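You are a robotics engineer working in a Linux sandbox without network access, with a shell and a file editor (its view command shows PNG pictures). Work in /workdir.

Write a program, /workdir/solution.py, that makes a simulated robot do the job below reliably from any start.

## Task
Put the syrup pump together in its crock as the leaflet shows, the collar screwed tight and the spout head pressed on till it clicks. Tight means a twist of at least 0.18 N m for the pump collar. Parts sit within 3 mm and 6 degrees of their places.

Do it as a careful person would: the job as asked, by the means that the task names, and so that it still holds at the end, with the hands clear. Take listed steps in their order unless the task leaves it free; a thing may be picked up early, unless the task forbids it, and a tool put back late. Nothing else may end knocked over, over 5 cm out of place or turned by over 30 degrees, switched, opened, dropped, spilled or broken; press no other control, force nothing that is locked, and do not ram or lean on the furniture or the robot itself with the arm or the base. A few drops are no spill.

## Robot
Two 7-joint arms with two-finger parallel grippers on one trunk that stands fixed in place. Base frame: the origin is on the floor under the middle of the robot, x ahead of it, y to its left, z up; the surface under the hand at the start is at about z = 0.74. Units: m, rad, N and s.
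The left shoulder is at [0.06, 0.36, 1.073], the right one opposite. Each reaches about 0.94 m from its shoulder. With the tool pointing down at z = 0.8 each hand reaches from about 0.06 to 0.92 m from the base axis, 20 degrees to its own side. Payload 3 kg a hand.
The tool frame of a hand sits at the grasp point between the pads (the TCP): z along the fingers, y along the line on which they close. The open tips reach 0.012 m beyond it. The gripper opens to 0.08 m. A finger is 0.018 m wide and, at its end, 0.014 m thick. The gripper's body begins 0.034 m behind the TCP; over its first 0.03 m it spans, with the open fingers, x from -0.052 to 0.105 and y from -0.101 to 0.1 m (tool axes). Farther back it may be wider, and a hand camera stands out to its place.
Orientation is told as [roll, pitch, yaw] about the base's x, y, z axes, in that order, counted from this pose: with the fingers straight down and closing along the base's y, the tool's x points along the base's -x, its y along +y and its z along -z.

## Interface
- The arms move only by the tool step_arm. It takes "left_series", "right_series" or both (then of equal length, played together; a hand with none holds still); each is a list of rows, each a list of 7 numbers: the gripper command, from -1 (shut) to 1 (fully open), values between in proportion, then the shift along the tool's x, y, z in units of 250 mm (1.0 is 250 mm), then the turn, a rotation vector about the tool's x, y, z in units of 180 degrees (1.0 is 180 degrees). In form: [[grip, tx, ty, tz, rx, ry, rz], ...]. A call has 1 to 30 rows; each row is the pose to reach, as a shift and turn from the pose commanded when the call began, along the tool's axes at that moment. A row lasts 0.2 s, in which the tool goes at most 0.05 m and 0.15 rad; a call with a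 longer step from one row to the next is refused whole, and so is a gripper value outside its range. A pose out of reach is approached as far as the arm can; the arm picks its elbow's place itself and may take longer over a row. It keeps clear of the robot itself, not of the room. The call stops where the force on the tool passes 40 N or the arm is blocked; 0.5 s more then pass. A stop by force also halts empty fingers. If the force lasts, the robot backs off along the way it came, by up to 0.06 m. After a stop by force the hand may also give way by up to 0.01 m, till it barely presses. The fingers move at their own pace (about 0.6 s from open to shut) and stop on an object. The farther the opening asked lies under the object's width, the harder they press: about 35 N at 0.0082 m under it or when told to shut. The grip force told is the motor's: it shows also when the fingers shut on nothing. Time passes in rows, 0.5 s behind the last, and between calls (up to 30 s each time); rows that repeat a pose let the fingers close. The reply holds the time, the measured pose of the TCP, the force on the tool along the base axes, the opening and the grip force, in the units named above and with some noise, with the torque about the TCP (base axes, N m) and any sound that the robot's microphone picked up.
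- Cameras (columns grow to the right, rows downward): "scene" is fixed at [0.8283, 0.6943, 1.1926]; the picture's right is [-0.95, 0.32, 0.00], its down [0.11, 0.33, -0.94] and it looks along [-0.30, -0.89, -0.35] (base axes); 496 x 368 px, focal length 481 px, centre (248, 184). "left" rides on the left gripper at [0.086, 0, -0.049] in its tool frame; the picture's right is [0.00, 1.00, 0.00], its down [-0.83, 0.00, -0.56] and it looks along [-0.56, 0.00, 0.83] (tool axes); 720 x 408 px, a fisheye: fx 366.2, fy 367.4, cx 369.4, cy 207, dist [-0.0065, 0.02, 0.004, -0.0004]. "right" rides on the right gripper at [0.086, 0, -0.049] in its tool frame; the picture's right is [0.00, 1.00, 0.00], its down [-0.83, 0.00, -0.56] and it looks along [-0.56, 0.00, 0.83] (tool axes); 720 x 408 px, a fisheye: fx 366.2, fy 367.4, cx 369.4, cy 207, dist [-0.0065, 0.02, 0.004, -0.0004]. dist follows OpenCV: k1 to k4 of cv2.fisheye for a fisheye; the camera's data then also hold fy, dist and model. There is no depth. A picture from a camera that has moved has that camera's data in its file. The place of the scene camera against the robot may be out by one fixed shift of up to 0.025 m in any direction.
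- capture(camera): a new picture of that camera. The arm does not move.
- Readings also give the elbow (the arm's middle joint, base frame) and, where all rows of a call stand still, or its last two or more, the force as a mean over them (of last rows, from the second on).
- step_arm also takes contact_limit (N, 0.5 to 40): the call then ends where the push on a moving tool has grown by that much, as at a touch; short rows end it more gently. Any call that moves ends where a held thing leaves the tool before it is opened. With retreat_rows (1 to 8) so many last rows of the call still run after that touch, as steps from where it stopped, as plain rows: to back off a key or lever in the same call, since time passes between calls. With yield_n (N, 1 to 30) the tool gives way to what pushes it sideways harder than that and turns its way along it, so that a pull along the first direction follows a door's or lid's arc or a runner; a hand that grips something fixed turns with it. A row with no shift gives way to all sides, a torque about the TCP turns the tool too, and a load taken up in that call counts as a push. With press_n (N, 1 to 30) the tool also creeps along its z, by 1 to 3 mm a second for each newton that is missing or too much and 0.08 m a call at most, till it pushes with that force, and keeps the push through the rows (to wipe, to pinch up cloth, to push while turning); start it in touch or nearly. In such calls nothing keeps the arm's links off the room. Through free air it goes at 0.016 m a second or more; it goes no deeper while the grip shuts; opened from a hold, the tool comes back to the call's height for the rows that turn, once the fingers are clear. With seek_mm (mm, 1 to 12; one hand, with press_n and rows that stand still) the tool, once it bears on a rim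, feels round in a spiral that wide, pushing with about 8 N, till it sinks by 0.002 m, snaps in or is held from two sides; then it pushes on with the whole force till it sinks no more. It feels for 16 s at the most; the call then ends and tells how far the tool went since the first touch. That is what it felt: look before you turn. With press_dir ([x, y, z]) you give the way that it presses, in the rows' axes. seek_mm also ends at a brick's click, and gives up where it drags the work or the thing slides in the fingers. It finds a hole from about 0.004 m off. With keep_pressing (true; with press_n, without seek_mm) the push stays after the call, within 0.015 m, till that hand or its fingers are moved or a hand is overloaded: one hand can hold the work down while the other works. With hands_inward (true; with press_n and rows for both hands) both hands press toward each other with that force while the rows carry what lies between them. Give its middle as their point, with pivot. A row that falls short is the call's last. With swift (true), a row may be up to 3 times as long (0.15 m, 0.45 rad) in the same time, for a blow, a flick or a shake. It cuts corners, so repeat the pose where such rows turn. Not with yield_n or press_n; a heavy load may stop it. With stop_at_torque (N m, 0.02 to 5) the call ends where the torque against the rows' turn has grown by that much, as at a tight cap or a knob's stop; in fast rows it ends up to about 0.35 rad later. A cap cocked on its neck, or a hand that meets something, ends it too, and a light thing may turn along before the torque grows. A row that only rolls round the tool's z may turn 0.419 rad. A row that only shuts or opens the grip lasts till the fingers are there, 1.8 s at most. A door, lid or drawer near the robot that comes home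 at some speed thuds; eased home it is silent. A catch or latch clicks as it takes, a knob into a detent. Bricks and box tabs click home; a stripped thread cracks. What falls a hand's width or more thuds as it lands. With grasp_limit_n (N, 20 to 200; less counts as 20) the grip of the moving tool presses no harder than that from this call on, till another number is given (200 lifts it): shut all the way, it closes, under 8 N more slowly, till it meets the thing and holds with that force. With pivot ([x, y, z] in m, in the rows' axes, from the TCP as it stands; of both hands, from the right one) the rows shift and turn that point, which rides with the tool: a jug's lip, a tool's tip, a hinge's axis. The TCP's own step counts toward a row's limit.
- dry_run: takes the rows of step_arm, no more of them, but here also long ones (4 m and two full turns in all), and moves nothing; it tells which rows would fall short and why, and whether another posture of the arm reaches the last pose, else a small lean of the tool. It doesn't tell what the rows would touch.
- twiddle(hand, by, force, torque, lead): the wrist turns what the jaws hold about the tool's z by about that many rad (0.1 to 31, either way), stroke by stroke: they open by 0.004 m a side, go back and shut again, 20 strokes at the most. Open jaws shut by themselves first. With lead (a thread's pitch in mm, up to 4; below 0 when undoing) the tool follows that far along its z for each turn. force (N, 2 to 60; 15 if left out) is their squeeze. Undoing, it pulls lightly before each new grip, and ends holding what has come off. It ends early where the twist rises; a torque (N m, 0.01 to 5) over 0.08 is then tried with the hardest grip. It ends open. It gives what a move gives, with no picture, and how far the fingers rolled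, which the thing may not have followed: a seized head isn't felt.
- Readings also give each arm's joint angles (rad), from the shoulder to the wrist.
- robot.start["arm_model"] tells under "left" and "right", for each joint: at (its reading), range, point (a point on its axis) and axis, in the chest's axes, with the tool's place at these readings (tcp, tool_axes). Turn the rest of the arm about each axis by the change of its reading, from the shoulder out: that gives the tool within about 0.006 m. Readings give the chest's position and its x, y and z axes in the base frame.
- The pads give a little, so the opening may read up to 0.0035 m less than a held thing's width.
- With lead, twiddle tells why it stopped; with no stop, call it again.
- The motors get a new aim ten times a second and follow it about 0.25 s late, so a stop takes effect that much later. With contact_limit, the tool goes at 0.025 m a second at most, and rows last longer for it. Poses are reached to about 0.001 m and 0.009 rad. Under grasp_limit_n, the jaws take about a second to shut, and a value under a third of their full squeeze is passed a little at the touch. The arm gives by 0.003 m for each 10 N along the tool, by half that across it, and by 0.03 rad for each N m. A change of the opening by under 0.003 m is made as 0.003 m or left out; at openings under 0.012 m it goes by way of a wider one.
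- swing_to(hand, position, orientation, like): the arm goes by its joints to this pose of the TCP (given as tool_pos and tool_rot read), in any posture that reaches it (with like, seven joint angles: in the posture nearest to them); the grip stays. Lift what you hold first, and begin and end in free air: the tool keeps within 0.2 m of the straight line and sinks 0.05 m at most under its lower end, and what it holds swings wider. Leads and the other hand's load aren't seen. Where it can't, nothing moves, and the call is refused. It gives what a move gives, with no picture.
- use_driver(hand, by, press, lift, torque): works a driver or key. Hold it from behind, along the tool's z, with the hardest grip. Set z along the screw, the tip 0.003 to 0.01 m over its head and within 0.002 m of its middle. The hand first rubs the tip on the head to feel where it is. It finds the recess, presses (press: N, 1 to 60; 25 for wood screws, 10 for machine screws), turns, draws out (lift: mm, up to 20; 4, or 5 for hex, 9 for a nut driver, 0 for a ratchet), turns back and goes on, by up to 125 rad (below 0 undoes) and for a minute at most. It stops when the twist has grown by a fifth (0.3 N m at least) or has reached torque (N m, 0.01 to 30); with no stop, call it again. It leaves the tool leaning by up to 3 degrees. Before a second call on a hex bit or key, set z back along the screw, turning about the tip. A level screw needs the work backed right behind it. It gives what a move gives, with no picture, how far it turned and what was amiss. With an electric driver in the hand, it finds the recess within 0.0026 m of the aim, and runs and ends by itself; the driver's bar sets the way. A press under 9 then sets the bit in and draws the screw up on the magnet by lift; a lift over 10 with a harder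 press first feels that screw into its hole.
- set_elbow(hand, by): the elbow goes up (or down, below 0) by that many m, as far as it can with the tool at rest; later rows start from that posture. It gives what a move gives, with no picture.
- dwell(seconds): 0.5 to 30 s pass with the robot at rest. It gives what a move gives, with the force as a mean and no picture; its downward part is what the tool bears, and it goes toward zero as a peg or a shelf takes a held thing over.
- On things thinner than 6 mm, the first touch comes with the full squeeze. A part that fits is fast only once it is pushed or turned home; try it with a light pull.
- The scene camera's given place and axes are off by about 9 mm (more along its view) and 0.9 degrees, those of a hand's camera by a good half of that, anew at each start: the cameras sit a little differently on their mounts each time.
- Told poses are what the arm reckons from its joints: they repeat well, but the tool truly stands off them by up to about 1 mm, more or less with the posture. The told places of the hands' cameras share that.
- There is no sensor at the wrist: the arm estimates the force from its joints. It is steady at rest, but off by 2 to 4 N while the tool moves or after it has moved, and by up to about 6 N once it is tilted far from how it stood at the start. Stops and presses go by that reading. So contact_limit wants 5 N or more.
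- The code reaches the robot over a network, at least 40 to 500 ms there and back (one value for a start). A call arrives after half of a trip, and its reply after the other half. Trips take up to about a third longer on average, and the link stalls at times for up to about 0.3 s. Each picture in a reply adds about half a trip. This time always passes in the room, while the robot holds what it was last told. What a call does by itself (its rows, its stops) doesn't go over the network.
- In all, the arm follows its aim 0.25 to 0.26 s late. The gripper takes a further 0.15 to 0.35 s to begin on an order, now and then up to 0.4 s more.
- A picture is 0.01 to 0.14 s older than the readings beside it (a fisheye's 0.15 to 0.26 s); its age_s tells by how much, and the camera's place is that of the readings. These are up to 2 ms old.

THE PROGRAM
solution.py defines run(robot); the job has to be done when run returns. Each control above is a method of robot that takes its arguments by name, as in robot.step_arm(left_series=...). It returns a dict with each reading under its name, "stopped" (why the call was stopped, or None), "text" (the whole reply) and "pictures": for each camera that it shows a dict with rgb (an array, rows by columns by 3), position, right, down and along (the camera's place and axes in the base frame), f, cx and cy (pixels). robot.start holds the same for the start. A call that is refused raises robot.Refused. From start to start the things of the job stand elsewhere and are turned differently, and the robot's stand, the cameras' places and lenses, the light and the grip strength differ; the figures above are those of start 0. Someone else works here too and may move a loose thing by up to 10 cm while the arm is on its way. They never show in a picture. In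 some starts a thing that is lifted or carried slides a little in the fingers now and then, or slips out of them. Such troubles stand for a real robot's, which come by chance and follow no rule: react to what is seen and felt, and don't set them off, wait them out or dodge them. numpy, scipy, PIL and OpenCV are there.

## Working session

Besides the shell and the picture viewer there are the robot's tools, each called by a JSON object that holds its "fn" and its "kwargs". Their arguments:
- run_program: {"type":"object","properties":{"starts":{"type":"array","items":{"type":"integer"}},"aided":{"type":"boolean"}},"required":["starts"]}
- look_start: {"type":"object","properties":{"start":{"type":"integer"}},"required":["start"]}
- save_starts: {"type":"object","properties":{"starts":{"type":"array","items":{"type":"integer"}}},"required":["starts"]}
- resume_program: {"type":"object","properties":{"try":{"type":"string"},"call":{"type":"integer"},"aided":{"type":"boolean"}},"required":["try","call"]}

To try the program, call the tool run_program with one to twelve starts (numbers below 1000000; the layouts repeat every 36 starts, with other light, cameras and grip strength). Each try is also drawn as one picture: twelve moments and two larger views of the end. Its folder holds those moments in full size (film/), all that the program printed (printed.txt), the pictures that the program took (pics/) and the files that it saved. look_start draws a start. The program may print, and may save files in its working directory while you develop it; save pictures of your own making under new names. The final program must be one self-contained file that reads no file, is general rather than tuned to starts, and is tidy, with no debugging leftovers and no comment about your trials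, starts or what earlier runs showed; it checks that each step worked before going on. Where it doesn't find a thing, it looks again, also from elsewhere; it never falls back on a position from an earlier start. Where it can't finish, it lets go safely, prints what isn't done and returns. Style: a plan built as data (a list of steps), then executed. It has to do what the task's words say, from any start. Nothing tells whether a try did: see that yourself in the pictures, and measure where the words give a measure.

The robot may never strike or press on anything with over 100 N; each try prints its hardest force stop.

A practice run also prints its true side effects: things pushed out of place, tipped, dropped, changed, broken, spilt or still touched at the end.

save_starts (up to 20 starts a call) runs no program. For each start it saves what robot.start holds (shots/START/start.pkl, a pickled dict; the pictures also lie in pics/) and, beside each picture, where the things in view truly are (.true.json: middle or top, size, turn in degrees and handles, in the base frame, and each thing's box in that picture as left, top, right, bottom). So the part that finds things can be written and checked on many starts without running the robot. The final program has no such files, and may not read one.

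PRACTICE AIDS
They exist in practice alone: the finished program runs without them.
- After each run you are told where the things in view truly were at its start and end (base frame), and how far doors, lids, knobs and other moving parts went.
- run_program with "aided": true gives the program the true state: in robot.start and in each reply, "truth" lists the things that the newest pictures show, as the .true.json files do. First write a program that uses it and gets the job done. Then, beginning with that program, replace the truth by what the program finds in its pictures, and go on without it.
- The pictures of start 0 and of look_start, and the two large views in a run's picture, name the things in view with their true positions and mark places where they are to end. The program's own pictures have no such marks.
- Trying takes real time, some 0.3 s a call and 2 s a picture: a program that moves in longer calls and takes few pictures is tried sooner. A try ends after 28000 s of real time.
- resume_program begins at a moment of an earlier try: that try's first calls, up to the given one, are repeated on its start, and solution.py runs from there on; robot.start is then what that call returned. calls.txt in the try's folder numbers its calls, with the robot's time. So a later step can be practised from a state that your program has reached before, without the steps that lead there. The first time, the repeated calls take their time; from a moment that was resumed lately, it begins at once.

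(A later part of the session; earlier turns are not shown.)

```bash
cd /workdir; cat src/20_space.py src/30_view.py src/50_parts.py src/57_room.py
```

```text
# ---------------------------------------------------------------- room for the hand

# The hand without its fingers, as boxes in the tool frame: (x0, x1, y0, y1, z0, z1).
HAND_BOXES = [
    (-0.020, 0.020, -0.090, 0.090, -0.112, -0.034),  # body
    (-0.016, 0.016, -0.103, 0.103, -0.112, -0.038),  # its ends
    (-0.052, -0.020, -0.014, 0.014, -0.090, -0.041),  # box on its back
    (0.074, 0.099, -0.014, 0.014, -0.084, -0.049),  # camera
    (0.050, 0.110, -0.014, 0.014, -0.092, -0.064),  # its rear and its stalk
    (0.020, 0.050, -0.007, 0.007, -0.102, -0.079),
    (-0.046, 0.046, -0.046, 0.046, -0.280, -0.100),  # wrist
    (-0.028, 0.028, -0.096, 0.096, -0.155, -0.110),  # its handle, on either side
]
LENS = np.array([0.086, 0.0, -0.049])
ARM_RADIUS = 0.054
GRAZING, HITTING = 1.8, 20.0  # on the scale of crowding


def hand_boxes(opening):
    half = opening / 2
    fingers = [(-0.009, 0.009, half, half + 0.015, -0.008, 0.012), (-0.011, 0.011, half + 0.004, half + 0.027, -0.034, -0.008)]
    fingers += [(x0, x1, -y1, -y0, z0, z1) for x0, x1, y0, y1, z0, z1 in fingers]
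    return np.array(HAND_BOXES + fingers).reshape(-1, 3, 2)


def headroom(frames, boxes):
    """How far the lowest of these boxes of the hand is over the table."""
    return frames[..., 2, 3] + (boxes * frames[..., None, 2, :3, None]).min(-1).sum(-1).min(-1) - TABLE_Z


def hand_gaps(frame, opening, points):
    """Each point's distance from the hand; below zero inside it."""
    boxes, local = hand_boxes(opening), carry(inv(frame), points)
    result = np.ones(len(points))
    near = (np.abs(local[:, :2]) < 0.14).all(1) & (local[:, 2] < 0.04)
    outside = np.maximum(boxes[:, :, 0] - local[near, None], local[near, None] - boxes[:, :, 1])
    result[near] = (norm(np.maximum(outside, 0), axis=2) + np.minimum(outside.max(2), 0)).min(1)
    return result


def gaps(frame, forearm, opening, points):
    """Each point's distance from hand and forearm."""
    result = hand_gaps(frame, opening, points)
    high = points[:, 2] > forearm[:, 2].min() - ARM_RADIUS - 0.03
    limbs, offsets = np.diff(forearm, axis=0), points[high, None] - forearm[:-1]
    along = np.clip((offsets * limbs).sum(2) / (limbs ** 2).sum(1), 0, 1)
    result[high] = np.minimum(result[high], norm(offsets - along[..., None] * limbs, axis=2).min(1) - ARM_RADIUS)
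    return result


def columns(points):
    """The points, thinned, with the room under them filled: the hand comes from above."""
    filled = np.vstack([points - depth * UP for depth in np.arange(0, 0.3, 0.03)])
    filled = filled[filled[:, 2] > TABLE_Z + 0.002]
    return filled[np.unique((filled / [0.004, 0.004, 0.008]).astype(int), axis=0, return_index=True)[1]]


def crowding(frame, forearm, opening, solid, clutter, margin=0.0):
    """Zero with room to spare; it grows fast as the arm comes close to something and into it.

    Solid points are exact; clutter has some stray points, so it counts by their number.
    """
    least = min(gaps(frame, forearm, opening, solid).min(initial=1), headroom(frame, hand_boxes(opening)[:len(HAND_BOXES)]))
    near = np.maximum(gaps(frame, forearm, opening, clutter) - margin, -0.002)
    return 2.5 * np.exp((margin - least) / 0.003) + 0.3 * np.exp(-near / 0.003).sum()
# ---------------------------------------------------------------- pictures


def sample(image, pixels):
    """The image's values at pixels of any array shape; zero outside it."""
    flat = pixels.reshape(-1, 2).astype(np.float32)
    padded = np.pad(flat, ((0, -len(flat) % 256 or 256), (0, 0))).reshape(-1, 256, 2)
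    values = cv2.remap(image, padded, None, cv2.INTER_LINEAR)
    return values.reshape(-1, *image.shape[2:])[:len(flat)].reshape(pixels.shape[:-1] + image.shape[2:])


def slopes_of(image):
    return np.array([cv2.Sobel(image, cv2.CV_32F, k, 1 - k, scale=1 / 8) for k in (1, 0)])


def doubled(normals):
    """The cosine and sine of twice each normal's angle, which are the same for either side of an edge."""
    return np.stack([normals[..., 0] ** 2 - normals[..., 1] ** 2, 2 * normals[..., 0] * normals[..., 1]], -1)


def edges_of(image, faint):
    """At each pixel of a colour image the edge's strength (0 to 1) times its doubled normal."""
    slopes = np.moveaxis(slopes_of(image), 0, -1)
    return doubled(slopes).sum(2) / ((slopes ** 2).sum((2, 3)) + faint ** 2)[..., None]


class View:
    """A picture of a hand's fisheye camera."""

    def __init__(self, picture, arm):
        self.arm = arm
        self.hand = arm.frame
        self.told = frame_with(picture["position"], [picture[axis] for axis in ("right", "down", "along")])
        self.focal = np.array([picture["f"], picture["fy"]])
        self.middle = np.array([picture["cx"], picture["cy"]])
        self.bend = [*picture["dist"][::-1], 1.0]
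        self.rgb = picture["rgb"]
        self.open = np.zeros(self.rgb.shape[:2], np.uint8)
        self.open[4:-4, 4:-4] = 1
        for box in hand_boxes(arm.opening)[len(HAND_BOXES):]:
            corners = np.stack(np.meshgrid(*[np.linspace(low - 0.001, high + 0.001, 3) for low, high in box]), -1)
            self.cover(carry(self.hand, corners.reshape(-1, 3)))

    @property
    def frame(self):
        return self.told @ self.arm.mount

    def lens(self, points):
        """Pixels of points given in the camera's frame."""
        across = np.hypot(points[..., 0], points[..., 1]) + 1e-12
        angle = np.arctan2(across, points[..., 2])
        return points[..., :2] * (angle * np.polyval(self.bend, angle ** 2) / across)[..., None] * self.focal + self.middle

    def project(self, points):
        return self.lens(carry(inv(self.frame), points))

    def cover(self, points):
        """Marks the hull of these points as hidden."""
        cv2.fillConvexPoly(self.open, cv2.convexHull(self.project(points).round().astype(np.int32)), 0)

    def without(self, bodies):
        """The same view with these bodies hidden."""
        rest = copy(self)
        rest.open = self.open.copy()
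        for body in bodies:
            rest.cover(body.surface())
        rest.open = cv2.erode(rest.open, None, iterations=2)
        return rest

    def shows(self, pixels):
        return sample(self.open, pixels) > 0

    @cached_property
    def smooth(self):
        return cv2.GaussianBlur(self.rgb.astype(np.float32), (0, 0), 0.7)

    @cached_property
    def grain(self):
        """The colour gradient, per pixel, that noise alone makes."""
        return float(np.percentile(norm(np.gradient(self.smooth, axis=1), axis=2), 50)) + 0.3

    @cached_property
    def edges(self):
        return edges_of(self.smooth, 4 * self.grain) * self.open[..., None]

    @cached_property
    def colours(self):
        """Hue, saturation and value, with the table as white."""
        pale = self.smooth[::4, ::4].reshape(-1, 3)
        pale = pale[pale.min(1) >= min(0.7, np.percentile(pale.min(1) / (pale.max(1) + 1), 80)) * pale.max(1)]
        pale = pale[pale[:, 1] >= np.median(pale[:, 1])] + 1
        white = np.median(pale / pale[:, 1:2], axis=0) * np.median(pale[:, 1])
        return cv2.cvtColor(self.smooth / white, cv2.COLOR_RGB2HSV)


class Patch:
    """A square of the table, cut into cells."""

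    def __init__(self, middle, half, cell):
        self.cell, self.count = cell, 6 * int(np.ceil(half / cell / 3))
        fine = (np.arange(self.count) - (self.count - 1) / 2) * cell
        self.points, self.coarse = (
            np.stack([*np.meshgrid(middle[0] + steps, middle[1] + steps), np.full((len(steps),) * 2, TABLE_Z)], -1)
            for steps in (fine, fine.reshape(-1, 6).mean(1)))

    def seen_in(self, view, image, height):
        """The image as it falls on the cells at this height over the table, and which cells the view shows."""
        pixels = cv2.resize(view.project(self.coarse + height * UP).astype(np.float32), (self.count,) * 2)
        return cv2.remap(image, pixels, None, cv2.INTER_LINEAR), cv2.remap(view.open, pixels, None, cv2.INTER_NEAREST)
# ---------------------------------------------------------------- the things of the job


def tinted(hue, spread, least, most=1.5):
    """Rates each pixel from 0 to 1: how near it is to this hue, with a saturation from least to most."""
    def rate(view):
        hues, saturations, _ = cv2.split(view.colours)
        off = np.abs((hues - hue + 180) % 360 - 180)
        return ramp(off, 2 * spread, spread) * ramp(saturations, 0.6 * least, least) * ramp(saturations, most + 0.1, most)
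    return rate


def dark(most):
    """Rates each pixel from 0 to 1: how near it is to a grey no lighter than most."""
    def rate(view):
        _, saturations, values = cv2.split(view.colours)
        return ramp(values, most + 0.15, most) * ramp(saturations * values, 0.09, 0.05)
    return rate


def colourless(view):
    return ramp(view.colours[..., 1], 0.25, 0.15)


def glittering(view):
    """Rates each pixel from 0 to 1: how grey the picture is around it, and how busy in all directions."""
    _, saturations, values = cv2.split(view.colours)
    along_x, along_y = slopes_of(np.log(values + 0.1))
    xx, yy, xy, tint, light = (cv2.GaussianBlur(image, (0, 0), 2) for image in (
        along_x ** 2, along_y ** 2, along_x * along_y, saturations * values, values))
    busy = np.sqrt(np.maximum((xx + yy) / 2 - np.hypot((xx - yy) / 2, xy), 0))
    return ramp(busy, 0.012, 0.04) * ramp(tint, 0.12, 0.07) * ramp(light, 0.25, 0.4)


@lru_cache(32)
def rated(view, colour):
    return colour(view) * view.open


@dataclass(frozen=True)
class Kind:
    name: str
    solids: tuple
    colour: object = colourless  # rates the pixels of a view
    spot: tuple = ()  # the level discs or rings where that colour shows: inner radius, outer radius, heights
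    falls: tuple = ()  # how else it may come to rest: its turn about its axis and its tilt, in degrees
    stands: tuple = (0.0,)  # how far over the table it may stand
    vague: float = 0.008  # how far off the first guess at its place may be
    perches: tuple = ()  # how far over the table it may come to lie on other things
    plain: bool = False  # its outside is as grey as shadows are, and only its mouth has the colour


POST = 0.016  # the height at which the seal waits on its post
CROCK = Kind("crock", (Lathe((0, 0), (51, 0), (56, 6), (56, 102), (52, 110), (23.4, 120), (23.4, 138), (21.25, 138),
                             (21.25, 135), (17, 135), (17, 113), (0, 113), creases=(4, 7, 9)),),
             tinted(42, 7, 0.18, 0.45), (0.028, 0.052, 0.112), vague=0.03)
SEAL = Kind("neck seal", (Lathe((16.2, 0), (20.4, 0), (20.4, 5.7), (16.2, 5.7), (16.2, 0), creases=(2, 3)),),
            tinted(4, 6, 0.4), (0.0165, 0.0205, 0.004), ((0, 25), (0, 55), (0, 90)), (0.0, POST),
            perches=(0.04, 0.065, 0.09, 0.115))
BARREL = Kind("barrel", (Lathe((0, 0), (5.5, 0), (5.5, 13), (15, 17), (16, 22), (16, 108), (22.5, 108), (22.5, 111), (21.5, 112),
                               (14.5, 112), (13.3, 110.7), (13.3, 40), (0, 40), creases=(8, 10)),),
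              dark(0.25), (0, 0.012, 0.111), ((0, 85.7),), vague=0.016, plain=True)
BALL = Kind("ball", (Sphere(8),), tinted(223, 10, 0.4), (0, 0.007, 0.008))
SPRING = Kind("spring", (Lathe((0, 0), (11.7, 1), (11.7, 49), (0, 50)),), glittering, (0, 0.010, 0.012, 0.027, 0.042), ((0, 90),))
PLUNGER = Kind("plunger", (Lathe((0, 0), (12.5, 0), (12.5, 14), (5.9, 14), (5.9, 66.5), (4, 67), (4, 78), (3, 79), (0, 79), creases=(2,)),),
               tinted(44, 6, 0.6), (0, 0.006, 0.015, 0.04, 0.065), ((0, 97.5),))
COLLAR = Kind("collar", (Lathe((24, 0), (27.5, 0), (27.5, 23.6), (6.5, 23.6), (6.5, 20), (24, 20), (24, 0), creases=(2, 3)),),
              dark(0.5), (0.008, 0.027, 0.02), ((0, 90), (0, 180)))
RING = Kind("portion ring", (Lathe((7, 0), (13, 0), (13, 14.7), (7, 14.7), (7, 0), creases=(2, 3)),),
            tinted(127, 10, 0.3), (0.007, 0.013, 0.012), ((0, 90),))
SPOUT = Kind("spout head", (Lathe((0, 1), (4.4, 1), (4.4, 0), (16, 0), (16, 26), (18, 26.5), (14.8, 31), (0, 31), creases=(2, 6)),
                            Lathe((0, 17), (4, 18), (4, 62), (0, 65), seat=frame_of((0, 0, 0.019), (0, np.pi / 2, 0))),
                            Lathe((0, 0), (3.6, 2), (3.6, 14), (0, 17), seat=frame_of((0.063, 0, 0.019), (0, 2.45, 0)))),
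             tinted(19, 6, 0.28), (0, 0.017, 0.025), ((77, 85.7), (-77, 85.7), (0, 180)))

# The stands that the parts dry on. The block's origin is under its high end, the rest's under the seal's post.
BLOCK = Kind("block", (Box(-0.03, 0.03, 0.03, 0.05), Box(0.03, 0.14, 0.03, 0.018)))
REST = Kind("rest", (Box(-0.092, -0.032, 0.025, 0.015), Box(-0.032, 0.028, 0.025, 0.005), Lathe((19, 0), (19, 16))))
# ---------------------------------------------------------------- what else is on the table


def agreed_edges(views, patch):
    """The points over the patch at which the views see the same edge, and how well they agree (0 to 1)."""
    images = [np.log(view.smooth.mean(2) + 20) for view in views]
    points, scores = [], []
    for height in np.arange(0, 0.28, 0.004):
        total = np.zeros((2, patch.count, patch.count), np.float32)
        count = total[0] + 5
        for view, image in zip(views, images):
            level, shown = patch.seen_in(view, image, height)
            shown = cv2.erode(shown, None)
            slope = slopes_of(level)
            total += slope * (shown / np.sqrt((slope ** 2).sum(0) + 0.015 ** 2))
            count += shown
        score = cv2.GaussianBlur((total ** 2).sum(0) / count ** 2, (0, 0), 0.8)
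        if height == 0:
            score *= 1.15  # soft shadows suit any height; give them to the table
        points.append(patch.points[score > 0.17] + height * UP)
        scores.append(score[score > 0.17])
    return np.vstack(points), np.concatenate(scores)


def lumps_of(points):
    """For each point, the number of the lump that it belongs to, and that lump's size."""
    cells = ((points - points.min(0, initial=1)) / [0.012, 0.012, 0.02]).astype(int).T
    filled = np.zeros(cells.max(1, initial=0) + 1)
    filled[tuple(cells)] = 1
    lumps = ndimage.label(filled, np.ones((3, 3, 3)))[0][tuple(cells)]
    return lumps, np.bincount(lumps)[lumps]


def standing_points(views, patch):
    """Points on whatever stands on the patch: the best edge along each line of sight, in lumps that reach the table."""
    points, scores = agreed_edges(views, patch)
    wins, seen = np.zeros((2, len(points)))
    for view in views:
        pixels = view.project(points)
        shown = view.shows(pixels)
        cells = tuple(pixels[shown].round().astype(int).T[::-1])
        best = np.zeros(view.open.shape, np.float32)
        np.maximum.at(best, cells, scores[shown])
        wins[shown] += scores[shown] >= 0.93 * cv2.dilate(best, None)[cells]
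        seen += shown
    points = points[(wins >= np.maximum(0.55 * seen, 4)) & (points[:, 2] > TABLE_Z + 0.002)]
    lumps, sizes = lumps_of(points)
    return points[np.isin(lumps, lumps[points[:, 2] < TABLE_Z + 0.06]) & (sizes >= 25)]


def locate_stand(stand, points, origins):
    """The stand, at the one of these origins where its rims lie best on the points, and how well they do (0 to 1)."""
    cell = np.array([0.002, 0.002, 0.004])
    corner = np.append(origins.min(0)[:2] - 0.16, TABLE_Z) - cell / 2
    shape = np.append((np.ptp(origins, axis=0)[:2] + 0.32) // cell[:2], 16).astype(int)
    volume = np.histogramdd((points - corner) / cell, shape, [(0, count) for count in shape])[0]
    volume = np.tanh(3 * ndimage.gaussian_filter(volume, (1, 1, 0.5)))
    rims = np.vstack([box.rim for box in stand.solids[:2]])

    def best(feet, yaws, order):
        ratings = np.array([ndimage.map_coordinates(volume, ((feet[:, None] + carry(frame_of(turn=yaw * UP), rims) - corner) / cell - 0.5).T,
                                                    order=order).mean(0) for yaw in yaws])
        turn, place = np.unravel_index(ratings.argmax(), ratings.shape)
        return feet[place], yaws[turn], ratings.max()

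    foot, yaw, _ = best(origins, np.arange(0, 2 * np.pi, 0.06), 0)
    foot, yaw, rating = best(Patch(foot, 0.004, 0.0007).points.reshape(-1, 3), yaw + np.linspace(-0.08, 0.08, 17), 1)
    return Body(stand.solids, frame_of(foot, yaw * UP)), rating


def stands_among(points, middle, seal):
    """The stands that show among the standing points, by kind."""
    origins = Patch(middle, 0.48, 0.004).points.reshape(-1, 3)
    level = points[np.abs(points[:, 2] - TABLE_Z - 0.05) < 0.003]
    places = {BLOCK: origins[cKDTree(level[:, :2]).query(origins[:, :2], distance_upper_bound=0.022)[0] < 1],
              REST: np.array([[*seal.foot[:2], TABLE_Z]] if seal and on_post(seal) else [])}
    found = {stand: locate_stand(stand, points, origins) for stand, origins in places.items() if len(origins)}
    for stand, (body, rating) in found.items(): note("stand", stand.name, rating, body.foot, np.degrees(bearing(body.frame[:3, 0])))
    return {stand: body for stand, (body, rating) in found.items() if rating > 0.18}


def clutter_among(points, known):
    """The points that belong to nothing known, without small lumps. What is tall may go on above what was seen."""
    points = points[cKDTree(known[:, :2]).query(points[:, :2])[0] > 0.018]
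    points = points[lumps_of(points)[1] >= 120]
    tall = points[points[:, 2] > TABLE_Z + 0.16]
    return np.vstack([points, tall * [1, 1, 0] + (TABLE_Z + 0.28) * UP])
```

```bash
cd /workdir; cat src/55_find.py; cat dev/hook.py; cat dev/lg.sh
```

```text
# ---------------------------------------------------------------- finding things

LEVEL = np.eye(3)[:2]
TOPPLED, UPSIDE_DOWN = 0.9, 2.4


def on_post(seal):
    return seal.tilt < 0.12 and abs(seal.foot[2] - TABLE_Z - POST) < 0.004


def grounded(body):
    """The body as it is turned, on the table at the origin."""
    return body.moved((*-body.middle[:2], TABLE_Z - body.surface()[:, 2].min()))


def fallen(kind, fall):
    return grounded(Body(kind.solids, frame_of(turn=(0, np.radians(fall[1]), 0)) @ frame_of(turn=np.radians(fall[0]) * UP)))


def colour_map(views, kind, patch, heights):
    """For each cell, how much of the kind's colour the views see there at these heights."""
    total, count = np.zeros((2, patch.count, patch.count), np.float32)
    for view in views:
        for height in heights:
            rates, shown = patch.seen_in(view, rated(view, kind.colour), height)
            total += rates * shown
            count += shown
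    return total / np.maximum(count, len(heights) * min(len(views), 2))


def standing_spots(views, kind, stand, patch, count=6):
    """Bodies that stand at this height where the kind's colour shows in the kind's size."""
    inner, outer, *heights = kind.spot
    steps = np.arange(-int((outer + 0.016) / patch.cell), int((outer + 0.016) / patch.cell) + 1) * patch.cell
    radii = np.hypot(*np.meshgrid(steps, steps))
    inside = (radii >= inner) & (radii <= outer)
    outside = (radii > outer + 0.005) & (radii < outer + 0.016) | (radii < inner - 0.005)
    ratings = cv2.filter2D(colour_map(views, kind, patch, stand + np.array(heights)), -1, inside / inside.sum() - outside / outside.sum())
    peaks = (ratings == cv2.dilate(ratings, inside.astype(np.uint8) | (radii < inner + 0.006))) & (ratings > 0.15)
    return [Body(kind.solids, frame_of(foot + stand * UP)) for foot in patch.points[peaks][np.argsort(-ratings[peaks])[:count]]]


def fallen_spots(views, kind, fall, patch, count=6):
    """Bodies that lie on the table in this way, where their outline from above and their colour suit the views."""
    body = fallen(kind, fall)
    height = body.middle[2] - TABLE_Z
    edges, seen = np.zeros((patch.count, patch.count, 2), np.float32), 2.0
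    for view in views:
        level, shown = patch.seen_in(view, view.smooth, height)
        shown = cv2.erode(shown, None)[..., None]
        edges, seen = edges + edges_of(level, 5 * view.grain) * shown, seen + shown
    layers = np.dstack([cv2.GaussianBlur(edges / seen, (0, 0), 1), colour_map(views, kind, patch, [height])]).astype(np.float32)
    points, tangents = body.contour(2 * UP, patch.cell)
    if kind.plain:  # a shiny tube is streaked all over along its axis
        points = np.vstack([points, body.solids[0].surface])
        tangents = np.vstack([tangents, np.tile(UP, (len(points) - len(tangents), 1))])
    bare = ~body.hides(carry(body.frame, points), 2 * UP)

    def summed(layer, places, weights):
        kernel = np.zeros((81, 81), np.float32)
        np.add.at(kernel, tuple(np.round(places[:, 1::-1].T / patch.cell).astype(int) + 40), weights / len(places))
        return cv2.filter2D(layers[..., layer], -1, kernel)

    def rate(turned):
        normals = doubled(np.cross(UP, tangents[bare] @ turned.frame[:3, :3].T))
        outline = sum(summed(k, carry(turned.frame, points[bare]), normals[:, k]) for k in (0, 1))
        return outline if kind.plain else outline * summed(2, turned.surface(), 1.0)

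    bodies = [body.moved(turn=yaw * UP) for yaw in np.arange(48) * np.pi / 24]
    ratings = np.array([rate(turned) for turned in bodies])
    best = ratings.max(0)
    peaks = np.argwhere((best == cv2.dilate(best, np.ones((19, 19)))) & (best > 0.1 * best.max()))
    return [bodies[ratings[:, row, column].argmax()].moved(patch.points[row, column] * [1, 1, 0], yaw * UP)
            for row, column in peaks[np.argsort(-best[tuple(peaks.T)])[:count]] for yaw in (0, np.pi)]


def best_views(views, body, others, count=6):
    """The views that show most of the body's outline."""
    views = [view for view in views if view.shows(view.project(body.middle))]
    lengths = [len(body.outline(view, others)[0]) / norm(view.frame[:3, 3] - body.middle) for view in views]
    return [views[k] for k in np.argsort(lengths)[::-1][:count] if lengths[k] > 0]


def outline_match(views, body, others=()):
    """How well the pictures' edges follow the body's outline, from 0 to 1."""
    matches = np.concatenate([edge_match(view, *body.outline(view, others)[1:]) for view in views])
    return float(matches.sum() / max(len(matches), 12))


def colour_share(views, colour, points):
    """The share of the points at which the views see this colour."""
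    pixels = np.array([view.project(points) for view in views])
    coloured = sum(sample(rated(view, colour), at).sum() for view, at in zip(views, pixels))
    return coloured / max(sum(view.shows(at).sum() for view, at in zip(views, pixels)), 1)


def likeness(views, kind, body, others=()):
    """How well both the body's outline and the kind's colour suit the views, from 0 to 1."""
    return outline_match(views, body, others) * (1 if kind.plain else ramp(colour_share(views, kind.colour, body.surface()), 0, 0.4))


def turned_to_colour(views, body):
    """The spout head, turned about its axis so that its tube lies where the views see its colour."""
    tube = carry(SPOUT.solids[1].seat, np.linspace(0.024, 0.06, 8)[:, None] * UP)
    frames = [body.frame @ frame_of(turn=angle * UP) for angle in np.arange(0, 2 * np.pi, 0.02)]
    points = np.array([carry(frame, tube) for frame in frames])
    ratings = sum(sample(rated(view, SPOUT.colour), view.project(points)).mean(1) for view in views)
    return body.at(frames[ndimage.gaussian_filter1d(ratings, 3, mode="wrap").argmax()])


def tipped_to_colour(views, seal):
    """The seal, shifted and tipped in any way, so that its wall lies where the views see its colour."""
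    seal = seal.at(frame_of(seal.middle - norm(seal.middle - seal.foot) * UP))
    cube = np.stack(np.meshgrid(*[np.linspace(-1, 1, 7)] * 3), -1).reshape(-1, 3)
    for within, most, blur in ((0.015, 1.5, 5), (0.005, 0.3, 2), (0.0017, 0.1, 1)):
        turns = [share * most * way @ seal.frame[:3, :3].T for share in np.linspace(0, 1, 7) for way in circle(int(24 * share) + 1)]
        walls = np.array([carry(seal.moved(turn=turn).frame, 0.0183 * circle(20) + 0.003 * UP) for turn in turns])
        points = within * cube[:, None, None] + walls
        ratings = sum(sample(cv2.GaussianBlur(rated(view, SEAL.colour), (0, 0), blur), view.project(points)).mean(-1) for view in views)
        shift, turn = np.unravel_index(ratings.argmax(), ratings.shape)
        seal = seal.moved(within * cube[shift], turns[turn])
    return seal.at(seal.frame @ frame_of(0.0057 * UP, (np.pi, 0, 0))) if seal.tilt > np.pi / 2 else seal


def fit_pose(views, kind, body, others=(), free=False):
    """The body, moved a little on its support so that it suits the views; if free, also lifted and tipped."""
    yaw = 0.05 if kind is SPOUT or body.tilt > 0.2 else 0.0
    spread = np.array([0.002, 0.002, 0.002 * free, 0.03 * free, 0.03 * free, yaw])
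    return fit_edges(views, lambda n: body.moved(n[:3], n[3:]), spread, (8, 5, 3, 2, 2) if free else (4, 2, 2), others)[0]


def fit_seal(views, seal, others):
    """The seal as it lies near this place, which may be aslant; on the table and on its post it lies level."""
    seal = fit_pose(views, SEAL, tipped_to_colour(views, seal), others, free=True)
    for stand in SEAL.stands:
        if seal.tilt < 0.1 and abs(seal.foot[2] - TABLE_Z - stand) < 0.002:
            return fit_pose(views, SEAL, seal.at(frame_of((*seal.foot[:2], TABLE_Z + stand))), others)
    return seal


def settle(views, kind, body, within, others=()):
    """The body, shifted on its support by up to within m so that it suits the views."""
    if kind is SPOUT and body.tilt < TOPPLED:
        body = turned_to_colour(views, body.at(slide_to_edges(views, Body(body.solids[:1], body.frame), LEVEL, within, others).frame))
    else:
        body = slide_to_edges(views, body, LEVEL, within, others)
    return fit_pose(views, kind, body, others)


def search(views, kind, patch, others=(), or_fallen=False):
    """The places where the kind may stand, or also lie, best first, each as a rating from 0 to 1 and a body."""
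    bodies = [body for stand in kind.stands + kind.perches * or_fallen for body in standing_spots(views, kind, stand, patch)]
    bodies += [body for fall in kind.falls if or_fallen for body in fallen_spots(views, kind, fall, patch)]
    found = []
    for body in bodies:
        near = best_views(views, body, others)
        if near:
            body = settle(near, kind, body, kind.vague, others)
            found.append((likeness(near, kind, body, others) * min(len(near), 2) / 2, body))
    return sorted(found, key=lambda entry: -entry[0])


def label_bearing(views, crock):
    """The direction in which the crock's dark label faces, and how clearly it shows (0 to 1)."""
    outward = circle(720)
    points = crock.foot + 0.056 * outward + np.array([0.034, 0.038, 0.070, 0.074])[:, None, None] * UP
    total, weight = np.zeros((2, len(outward)))
    for view in views:
        pixels = view.project(points)
        facing = ramp((unit(view.frame[:3, 3] - points) * outward).sum(-1), 0.1, 0.3) * view.shows(pixels)
        values = sample(view.colours[..., 2], pixels)
        beside = sample(view.colours[..., 2], view.project(points[:1] + 0.056 * UP))
        total += (facing * (2 * ramp(values / (beside + 0.01), 0.75, 0.5) - 1)).sum(0)
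        weight += facing.sum(0)
    ratings = ndimage.uniform_filter1d(total / np.maximum(weight, 2), 201, mode="wrap")
    best = ndimage.gaussian_filter1d(ratings, 3, mode="wrap").argmax()
    return bearing(outward[best]), ratings[best]


def blue_patches(view, barrel):
    """How unevenly blue the barrel's bore is, in grey levels. The ball lies too deep to be lit, but it tints the wall."""
    mouth = barrel.top - 0.001 * UP + np.multiply.outer(np.arange(0.002, 0.012, 0.001), circle(40))
    red, _, blue = sample(cv2.GaussianBlur(view.smooth, (0, 0), 2), view.project(mouth)).reshape(-1, 3).T
    return np.std(blue - np.polyval(np.polyfit(red, blue, 1), red))
# ---- dev hook
import pickle as _pk, time as _time
np.set_printoptions(precision=4, suppress=True, linewidth=200)
_KN = {'block': 'drying block', 'crock': 'syrup crock', 'neck seal': 'neck seal', 'barrel': 'pump barrel', 'ball': 'valve ball', 'spring': 'pump spring', 'plunger': 'pump plunger', 'portion ring': 'portion ring', 'collar': 'pump collar', 'spout head': 'spout head'}
_G = dict(link=None, n=0, T={}, views=[], notes=[], job=None, quiet=[])
def _fmt(x):
    if isinstance(x, (float, np.floating)): return f'{x:.4g}'
    if isinstance(x, np.ndarray): return str(np.round(x, 4 if np.abs(x).max() < 1.5 and x.size == 3 and abs(x[2]) > 0.7 and abs(x[0]) > 0.2 else 1).tolist())
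    return str(x)
def note(*a, truth=None):
    L = _G['link']; s = f"[{_G['n']}|{L.readings['clock']:.0f}|v{len(_G['views'])-1}] " + ' '.join(map(_fmt, a))
    if truth and _KN[truth[0].name] in _G['T']:
        t = _G['T'][_KN[truth[0].name]]; s += f" || T {t['centre']} tilt {t['tilt']} yaw {t['yaw']} z {t['foot_top_z']}"
        if truth[1] is not None:
            b = truth[1]; h = t['size'][2] / 2; c = carry(b.frame, np.array([0.028 if truth[0] is SPOUT else 0, 0, h])); s += f" err {np.round((c - t['centre']) * 1e3, 1).tolist()}"
            if truth[0] in (SPOUT, CROCK): s += f" dyaw {np.degrees(wrap(bearing(b.frame[:3, 0]) - np.radians(t['yaw'] - 90))):.1f}"
    _G['notes'].append(s); open('log.txt', 'a').write(s + '\n')
    if a[0] in ('TROUBLE',): print(s[:200])
_call = Link.call
def _logged(self, control, **kw):
    _G['link'] = self; _G['n'] += 1; r = _call(self, control, **kw)
    for t in r.get('truth') or []:
        o = _G['T'].get(t['name']); _G['T'][t['name']] = t
        if o and norm(np.subtract(o['centre'], t['centre'])) > 0.004 and max(o['foot_top_z'][0], t['foot_top_z'][0]) < 0.757: note('MOVED', t['name'], o['centre'], t['centre'], t['tilt'])
    hs = [h for h in ('left', 'right') if h + '_series' in kw or kw.get('hand') == h]
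    if r.get('stopped') or r.get('heard'): note('  stop', control, str(r.get('stopped'))[:110], r.get('heard'), *[np.array(r[h + k], float) for h in hs for k in ('_tool_pos', '_wrist_force')], *[r[h + '_opening'] for h in hs])
    J = _G['job']; t = _G['T'].get(_KN[J.to_do[0].kind.name]) if J and J.to_do else None
    if hs: open('trace.txt', 'a').write(f"[{_G['n']}|{r['clock']:.1f}] {control} {len(kw.get(hs[0] + '_series', ''))} " + ' '.join(f'{k}={v}' for k, v in kw.items() if k in ('contact_limit', 'press_n', 'grasp_limit_n', 'stop_at_torque', 'seek_mm')) + f" {hs[0][0]} " + ' '.join(str(r[hs[0] + k]) for k in ('_tool_pos', '_tool_rot', '_wrist_force', '_opening', '_gripper_force')) + f" Mz {r[hs[0] + '_moment'][2]} {str(r.get('stopped') or '')[:60]} {r.get('heard') or ''}" + (f" T {t['centre']} {t['tilt']} {t['yaw']}" if t else '') + '\n')
    if control == 'capture':
        h = kw['camera']; L = self.readings; p = dict(r['pictures'][h]); p['rgb'] = cv2.imencode('.png', p['rgb'])[1]
        _G['views'].append(dict(pic=p, hand=h, pose=np.r_[L[h + '_tool_pos'], L[h + '_tool_rot']], w=L[h + '_opening'], q=L[h + '_joint angles'], T={k: v for k, v in _G['T'].items()}, n=_G['n']))
    return r
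Link.call = _logged
_init = Job.__init__
def _newinit(self, robot): _init(self, robot); _G['job'] = self
Job.__init__ = _newinit
_fit = Job.fit
_KINDS = {k.name: k for k in (CROCK, BLOCK, REST, *(s.kind for s in PLAN))}
def _dump(self, again):
    S = self.scene
    _pk.dump(dict(crock=S.crock.frame, fitted={k.name: f for k, f in S.fitted.items()}, loose={k.name: b.frame for k, b in S.loose.items()}, stands={k.name: b.frame for k, b in S.stands.items()}, may_slide=[k.name for k in self.may_slide], clutter=S.clutter, on_table=S.on_table, mounts=[a.mount for a in S.arms],
                  grips=[a.grip for a in S.arms], left=len(self.to_do), again=again, failed=self.failed, model=self.link.readings['arm_model'], T=_G['T']), open(f"state_{_G['n']}.pkl", 'wb'))
    note('STEP', self.to_do[0].kind.name, again)
def _newfit(self, step, part):
    if not part: _dump(self, False)
    return _fit(self, step, part)
Job.fit = _newfit
_again = Job.look_again
def _newagain(self):
    if _G.pop('skip', False): return None
    _dump(self, True); _G['fails'] = _G.get('fails', 0) + 1
    if _G['fails'] > _G.get('most', 7): raise RuntimeError('too many')
    return _again(self)
Job.look_again = _newagain
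def _resume(robot, path, steps=None):
    J, again = _restore(robot, path); J.calibrated = True; _G['skip'] = not again
    if steps: del PLAN[len(PLAN) - len(J.to_do) + steps:]; J.to_do = J.to_do[:steps]
    try: J.work(); print('left:', [s.kind.name for s in J.to_do])
    finally: _pk.dump(dict(views=_G['views'], mounts={a.side: a.mount for a in J.scene.arms}, notes=_G['notes']), open('views.pkl', 'wb'))
def _restore(robot, path):
    D = _pk.load(open(path, 'rb')); robot.start['arm_model'] = D['model']; J = Job(robot); S = J.scene; _G['link'] = J.link; _G['T'] = D['T']
    S.crock = S.crock.at(D['crock'])
    for n, f in D['fitted'].items():
        if n != 'crock': S.join(_KINDS[n], Body(_KINDS[n].solids, D['crock'] @ f))
    S.loose = {_KINDS[n]: Body(_KINDS[n].solids, f) for n, f in D['loose'].items()}; S.clutter, S.on_table = D['clutter'], D['on_table']; S.stands = {_KINDS[n]: Body(_KINDS[n].solids, f) for n, f in D['stands'].items()}; J.may_slide = [_KINDS[n] for n in D['may_slide']]
    for a, m, g in zip(S.arms, D['mounts'], D['grips']): a.mount, a.grip = m, g
    J.to_do = J.to_do[-D['left']:]; J.failed = D['failed']
    return J, D['again']
_run = run
def run(robot):
    t0 = _time.process_time()
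    try: _run(robot)
    except RuntimeError as e: print(e)
    finally:
        J = _G['job']
        _pk.dump(dict(views=_G['views'], mounts={a.side: a.mount for a in J.scene.arms}, notes=_G['notes']), open('views.pkl', 'wb'))
        print('cpu', round(_time.process_time() - t0), 'calls', _G['n'], 'views', len(_G['views']))
#!/bin/bash
# lg.sh run from to [trace]
f=/workdir/runs/$1/${4:-log}.txt; awk -F'[][|]' -v a=$2 -v b=$3 '$2>=a && $2<=b' $f | sed 's/stopped in row/r/; s/ hand): the/)/; s/; the comm[a-z ]*//; s/, / /g; s/\.0\b//g' | cut -c1-230
```

```bash
cd /workdir; ls runs | grep 065; grep -n -i -E "spout|label|TROUBLE" runs/065_start32/log.txt | cut -c1-220 | tail -30
```

```text
065_start0
065_start10
065_start11
065_start15
065_start32
065_start4
12:[116|187|v25] found spout head 0.73 [0.3017, 0.3246, 0.74] || T [0.33, 0.331, 0.755] tilt 0 yaw 104.0 z [0.74, 0.771] err [-1.1, 0.1, 0.5] dyaw -0.5
171:[566|1206|v82] STEP spout head False
173:[571|1214|v83] label -175.5 0.9489 || T [0.499, 0.3, 0.809] tilt 0 yaw -85.0 z [0.74, 0.878] err [-1.1, 0.1, -0.0] dyaw -0.5
174:[571|1214|v83] grasp spout head click on left 4.885 0.08837 34.38 34.38
175:[577|1230|v84] confirm spout head 0.5246 [0.3027, 0.3247, 0.74] || T [0.33, 0.331, 0.755] tilt 0 yaw 104.0 z [0.74, 0.771] err [-48.4, -24.7, 0.5] dyaw -153.0
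176:[580|1238|v85] confirm spout head 0.7289 [0.3032, 0.3248, 0.74] || T [0.33, 0.331, 0.755] tilt 0 yaw 104.0 z [0.74, 0.771] err [0.4, 0.5, 0.5] dyaw -0.1
177:[588|1255|v85] holds spout head 0.0343 || T [0.331, 0.331, 0.755] tilt 0 yaw 104.0 z [0.74, 0.771]
178:[590|1256|v86] gripped spout head [-1.8, -0.2, 1.2] || T [0.331, 0.331, 0.755] tilt 0 yaw 104.0 z [0.74, 0.771] err [-52.6, -23.3, 0.5] dyaw -158.5
180:[593|1265|v86] holds spout head 0.0342 || T [0.527, 0.291, 0.97] tilt 0 yaw 73.0 z [0.954, 0.985]
182:[595|1266|v87] held spout head || T [0.527, 0.291, 0.97] tilt 0 yaw 73.0 z [0.954, 0.985] err [-56.9, 6.1, -0.6] dyaw -158.5
185:[598|1269|v88] held spout head || T [0.528, 0.292, 0.965] tilt 0 yaw 73.0 z [0.95, 0.981] err [-57.1, 6.1, 0.0] dyaw -158.5
188:[602|1274|v88] lowered spout head -0.4256 [-0.1, 0.4] || T [0.528, 0.292, 0.939] tilt 3 yaw 73.0 z [0.921, 0.958]
189:[603|1276|v88] holds spout head 0.0342 || T [0.528, 0.292, 0.939] tilt 3 yaw 73.0 z [0.921, 0.958]
194:[619|1308|v90] on seat spout head 0.4367 [1.4, 0.3, 0.3] [0.8, -2.8, 0.8] || T [0.526, 0.293, 0.932] tilt 2 yaw 73.0 z [0.914, 0.949] err [-54.9, 4.6, 2.2] dyaw -157.7
```

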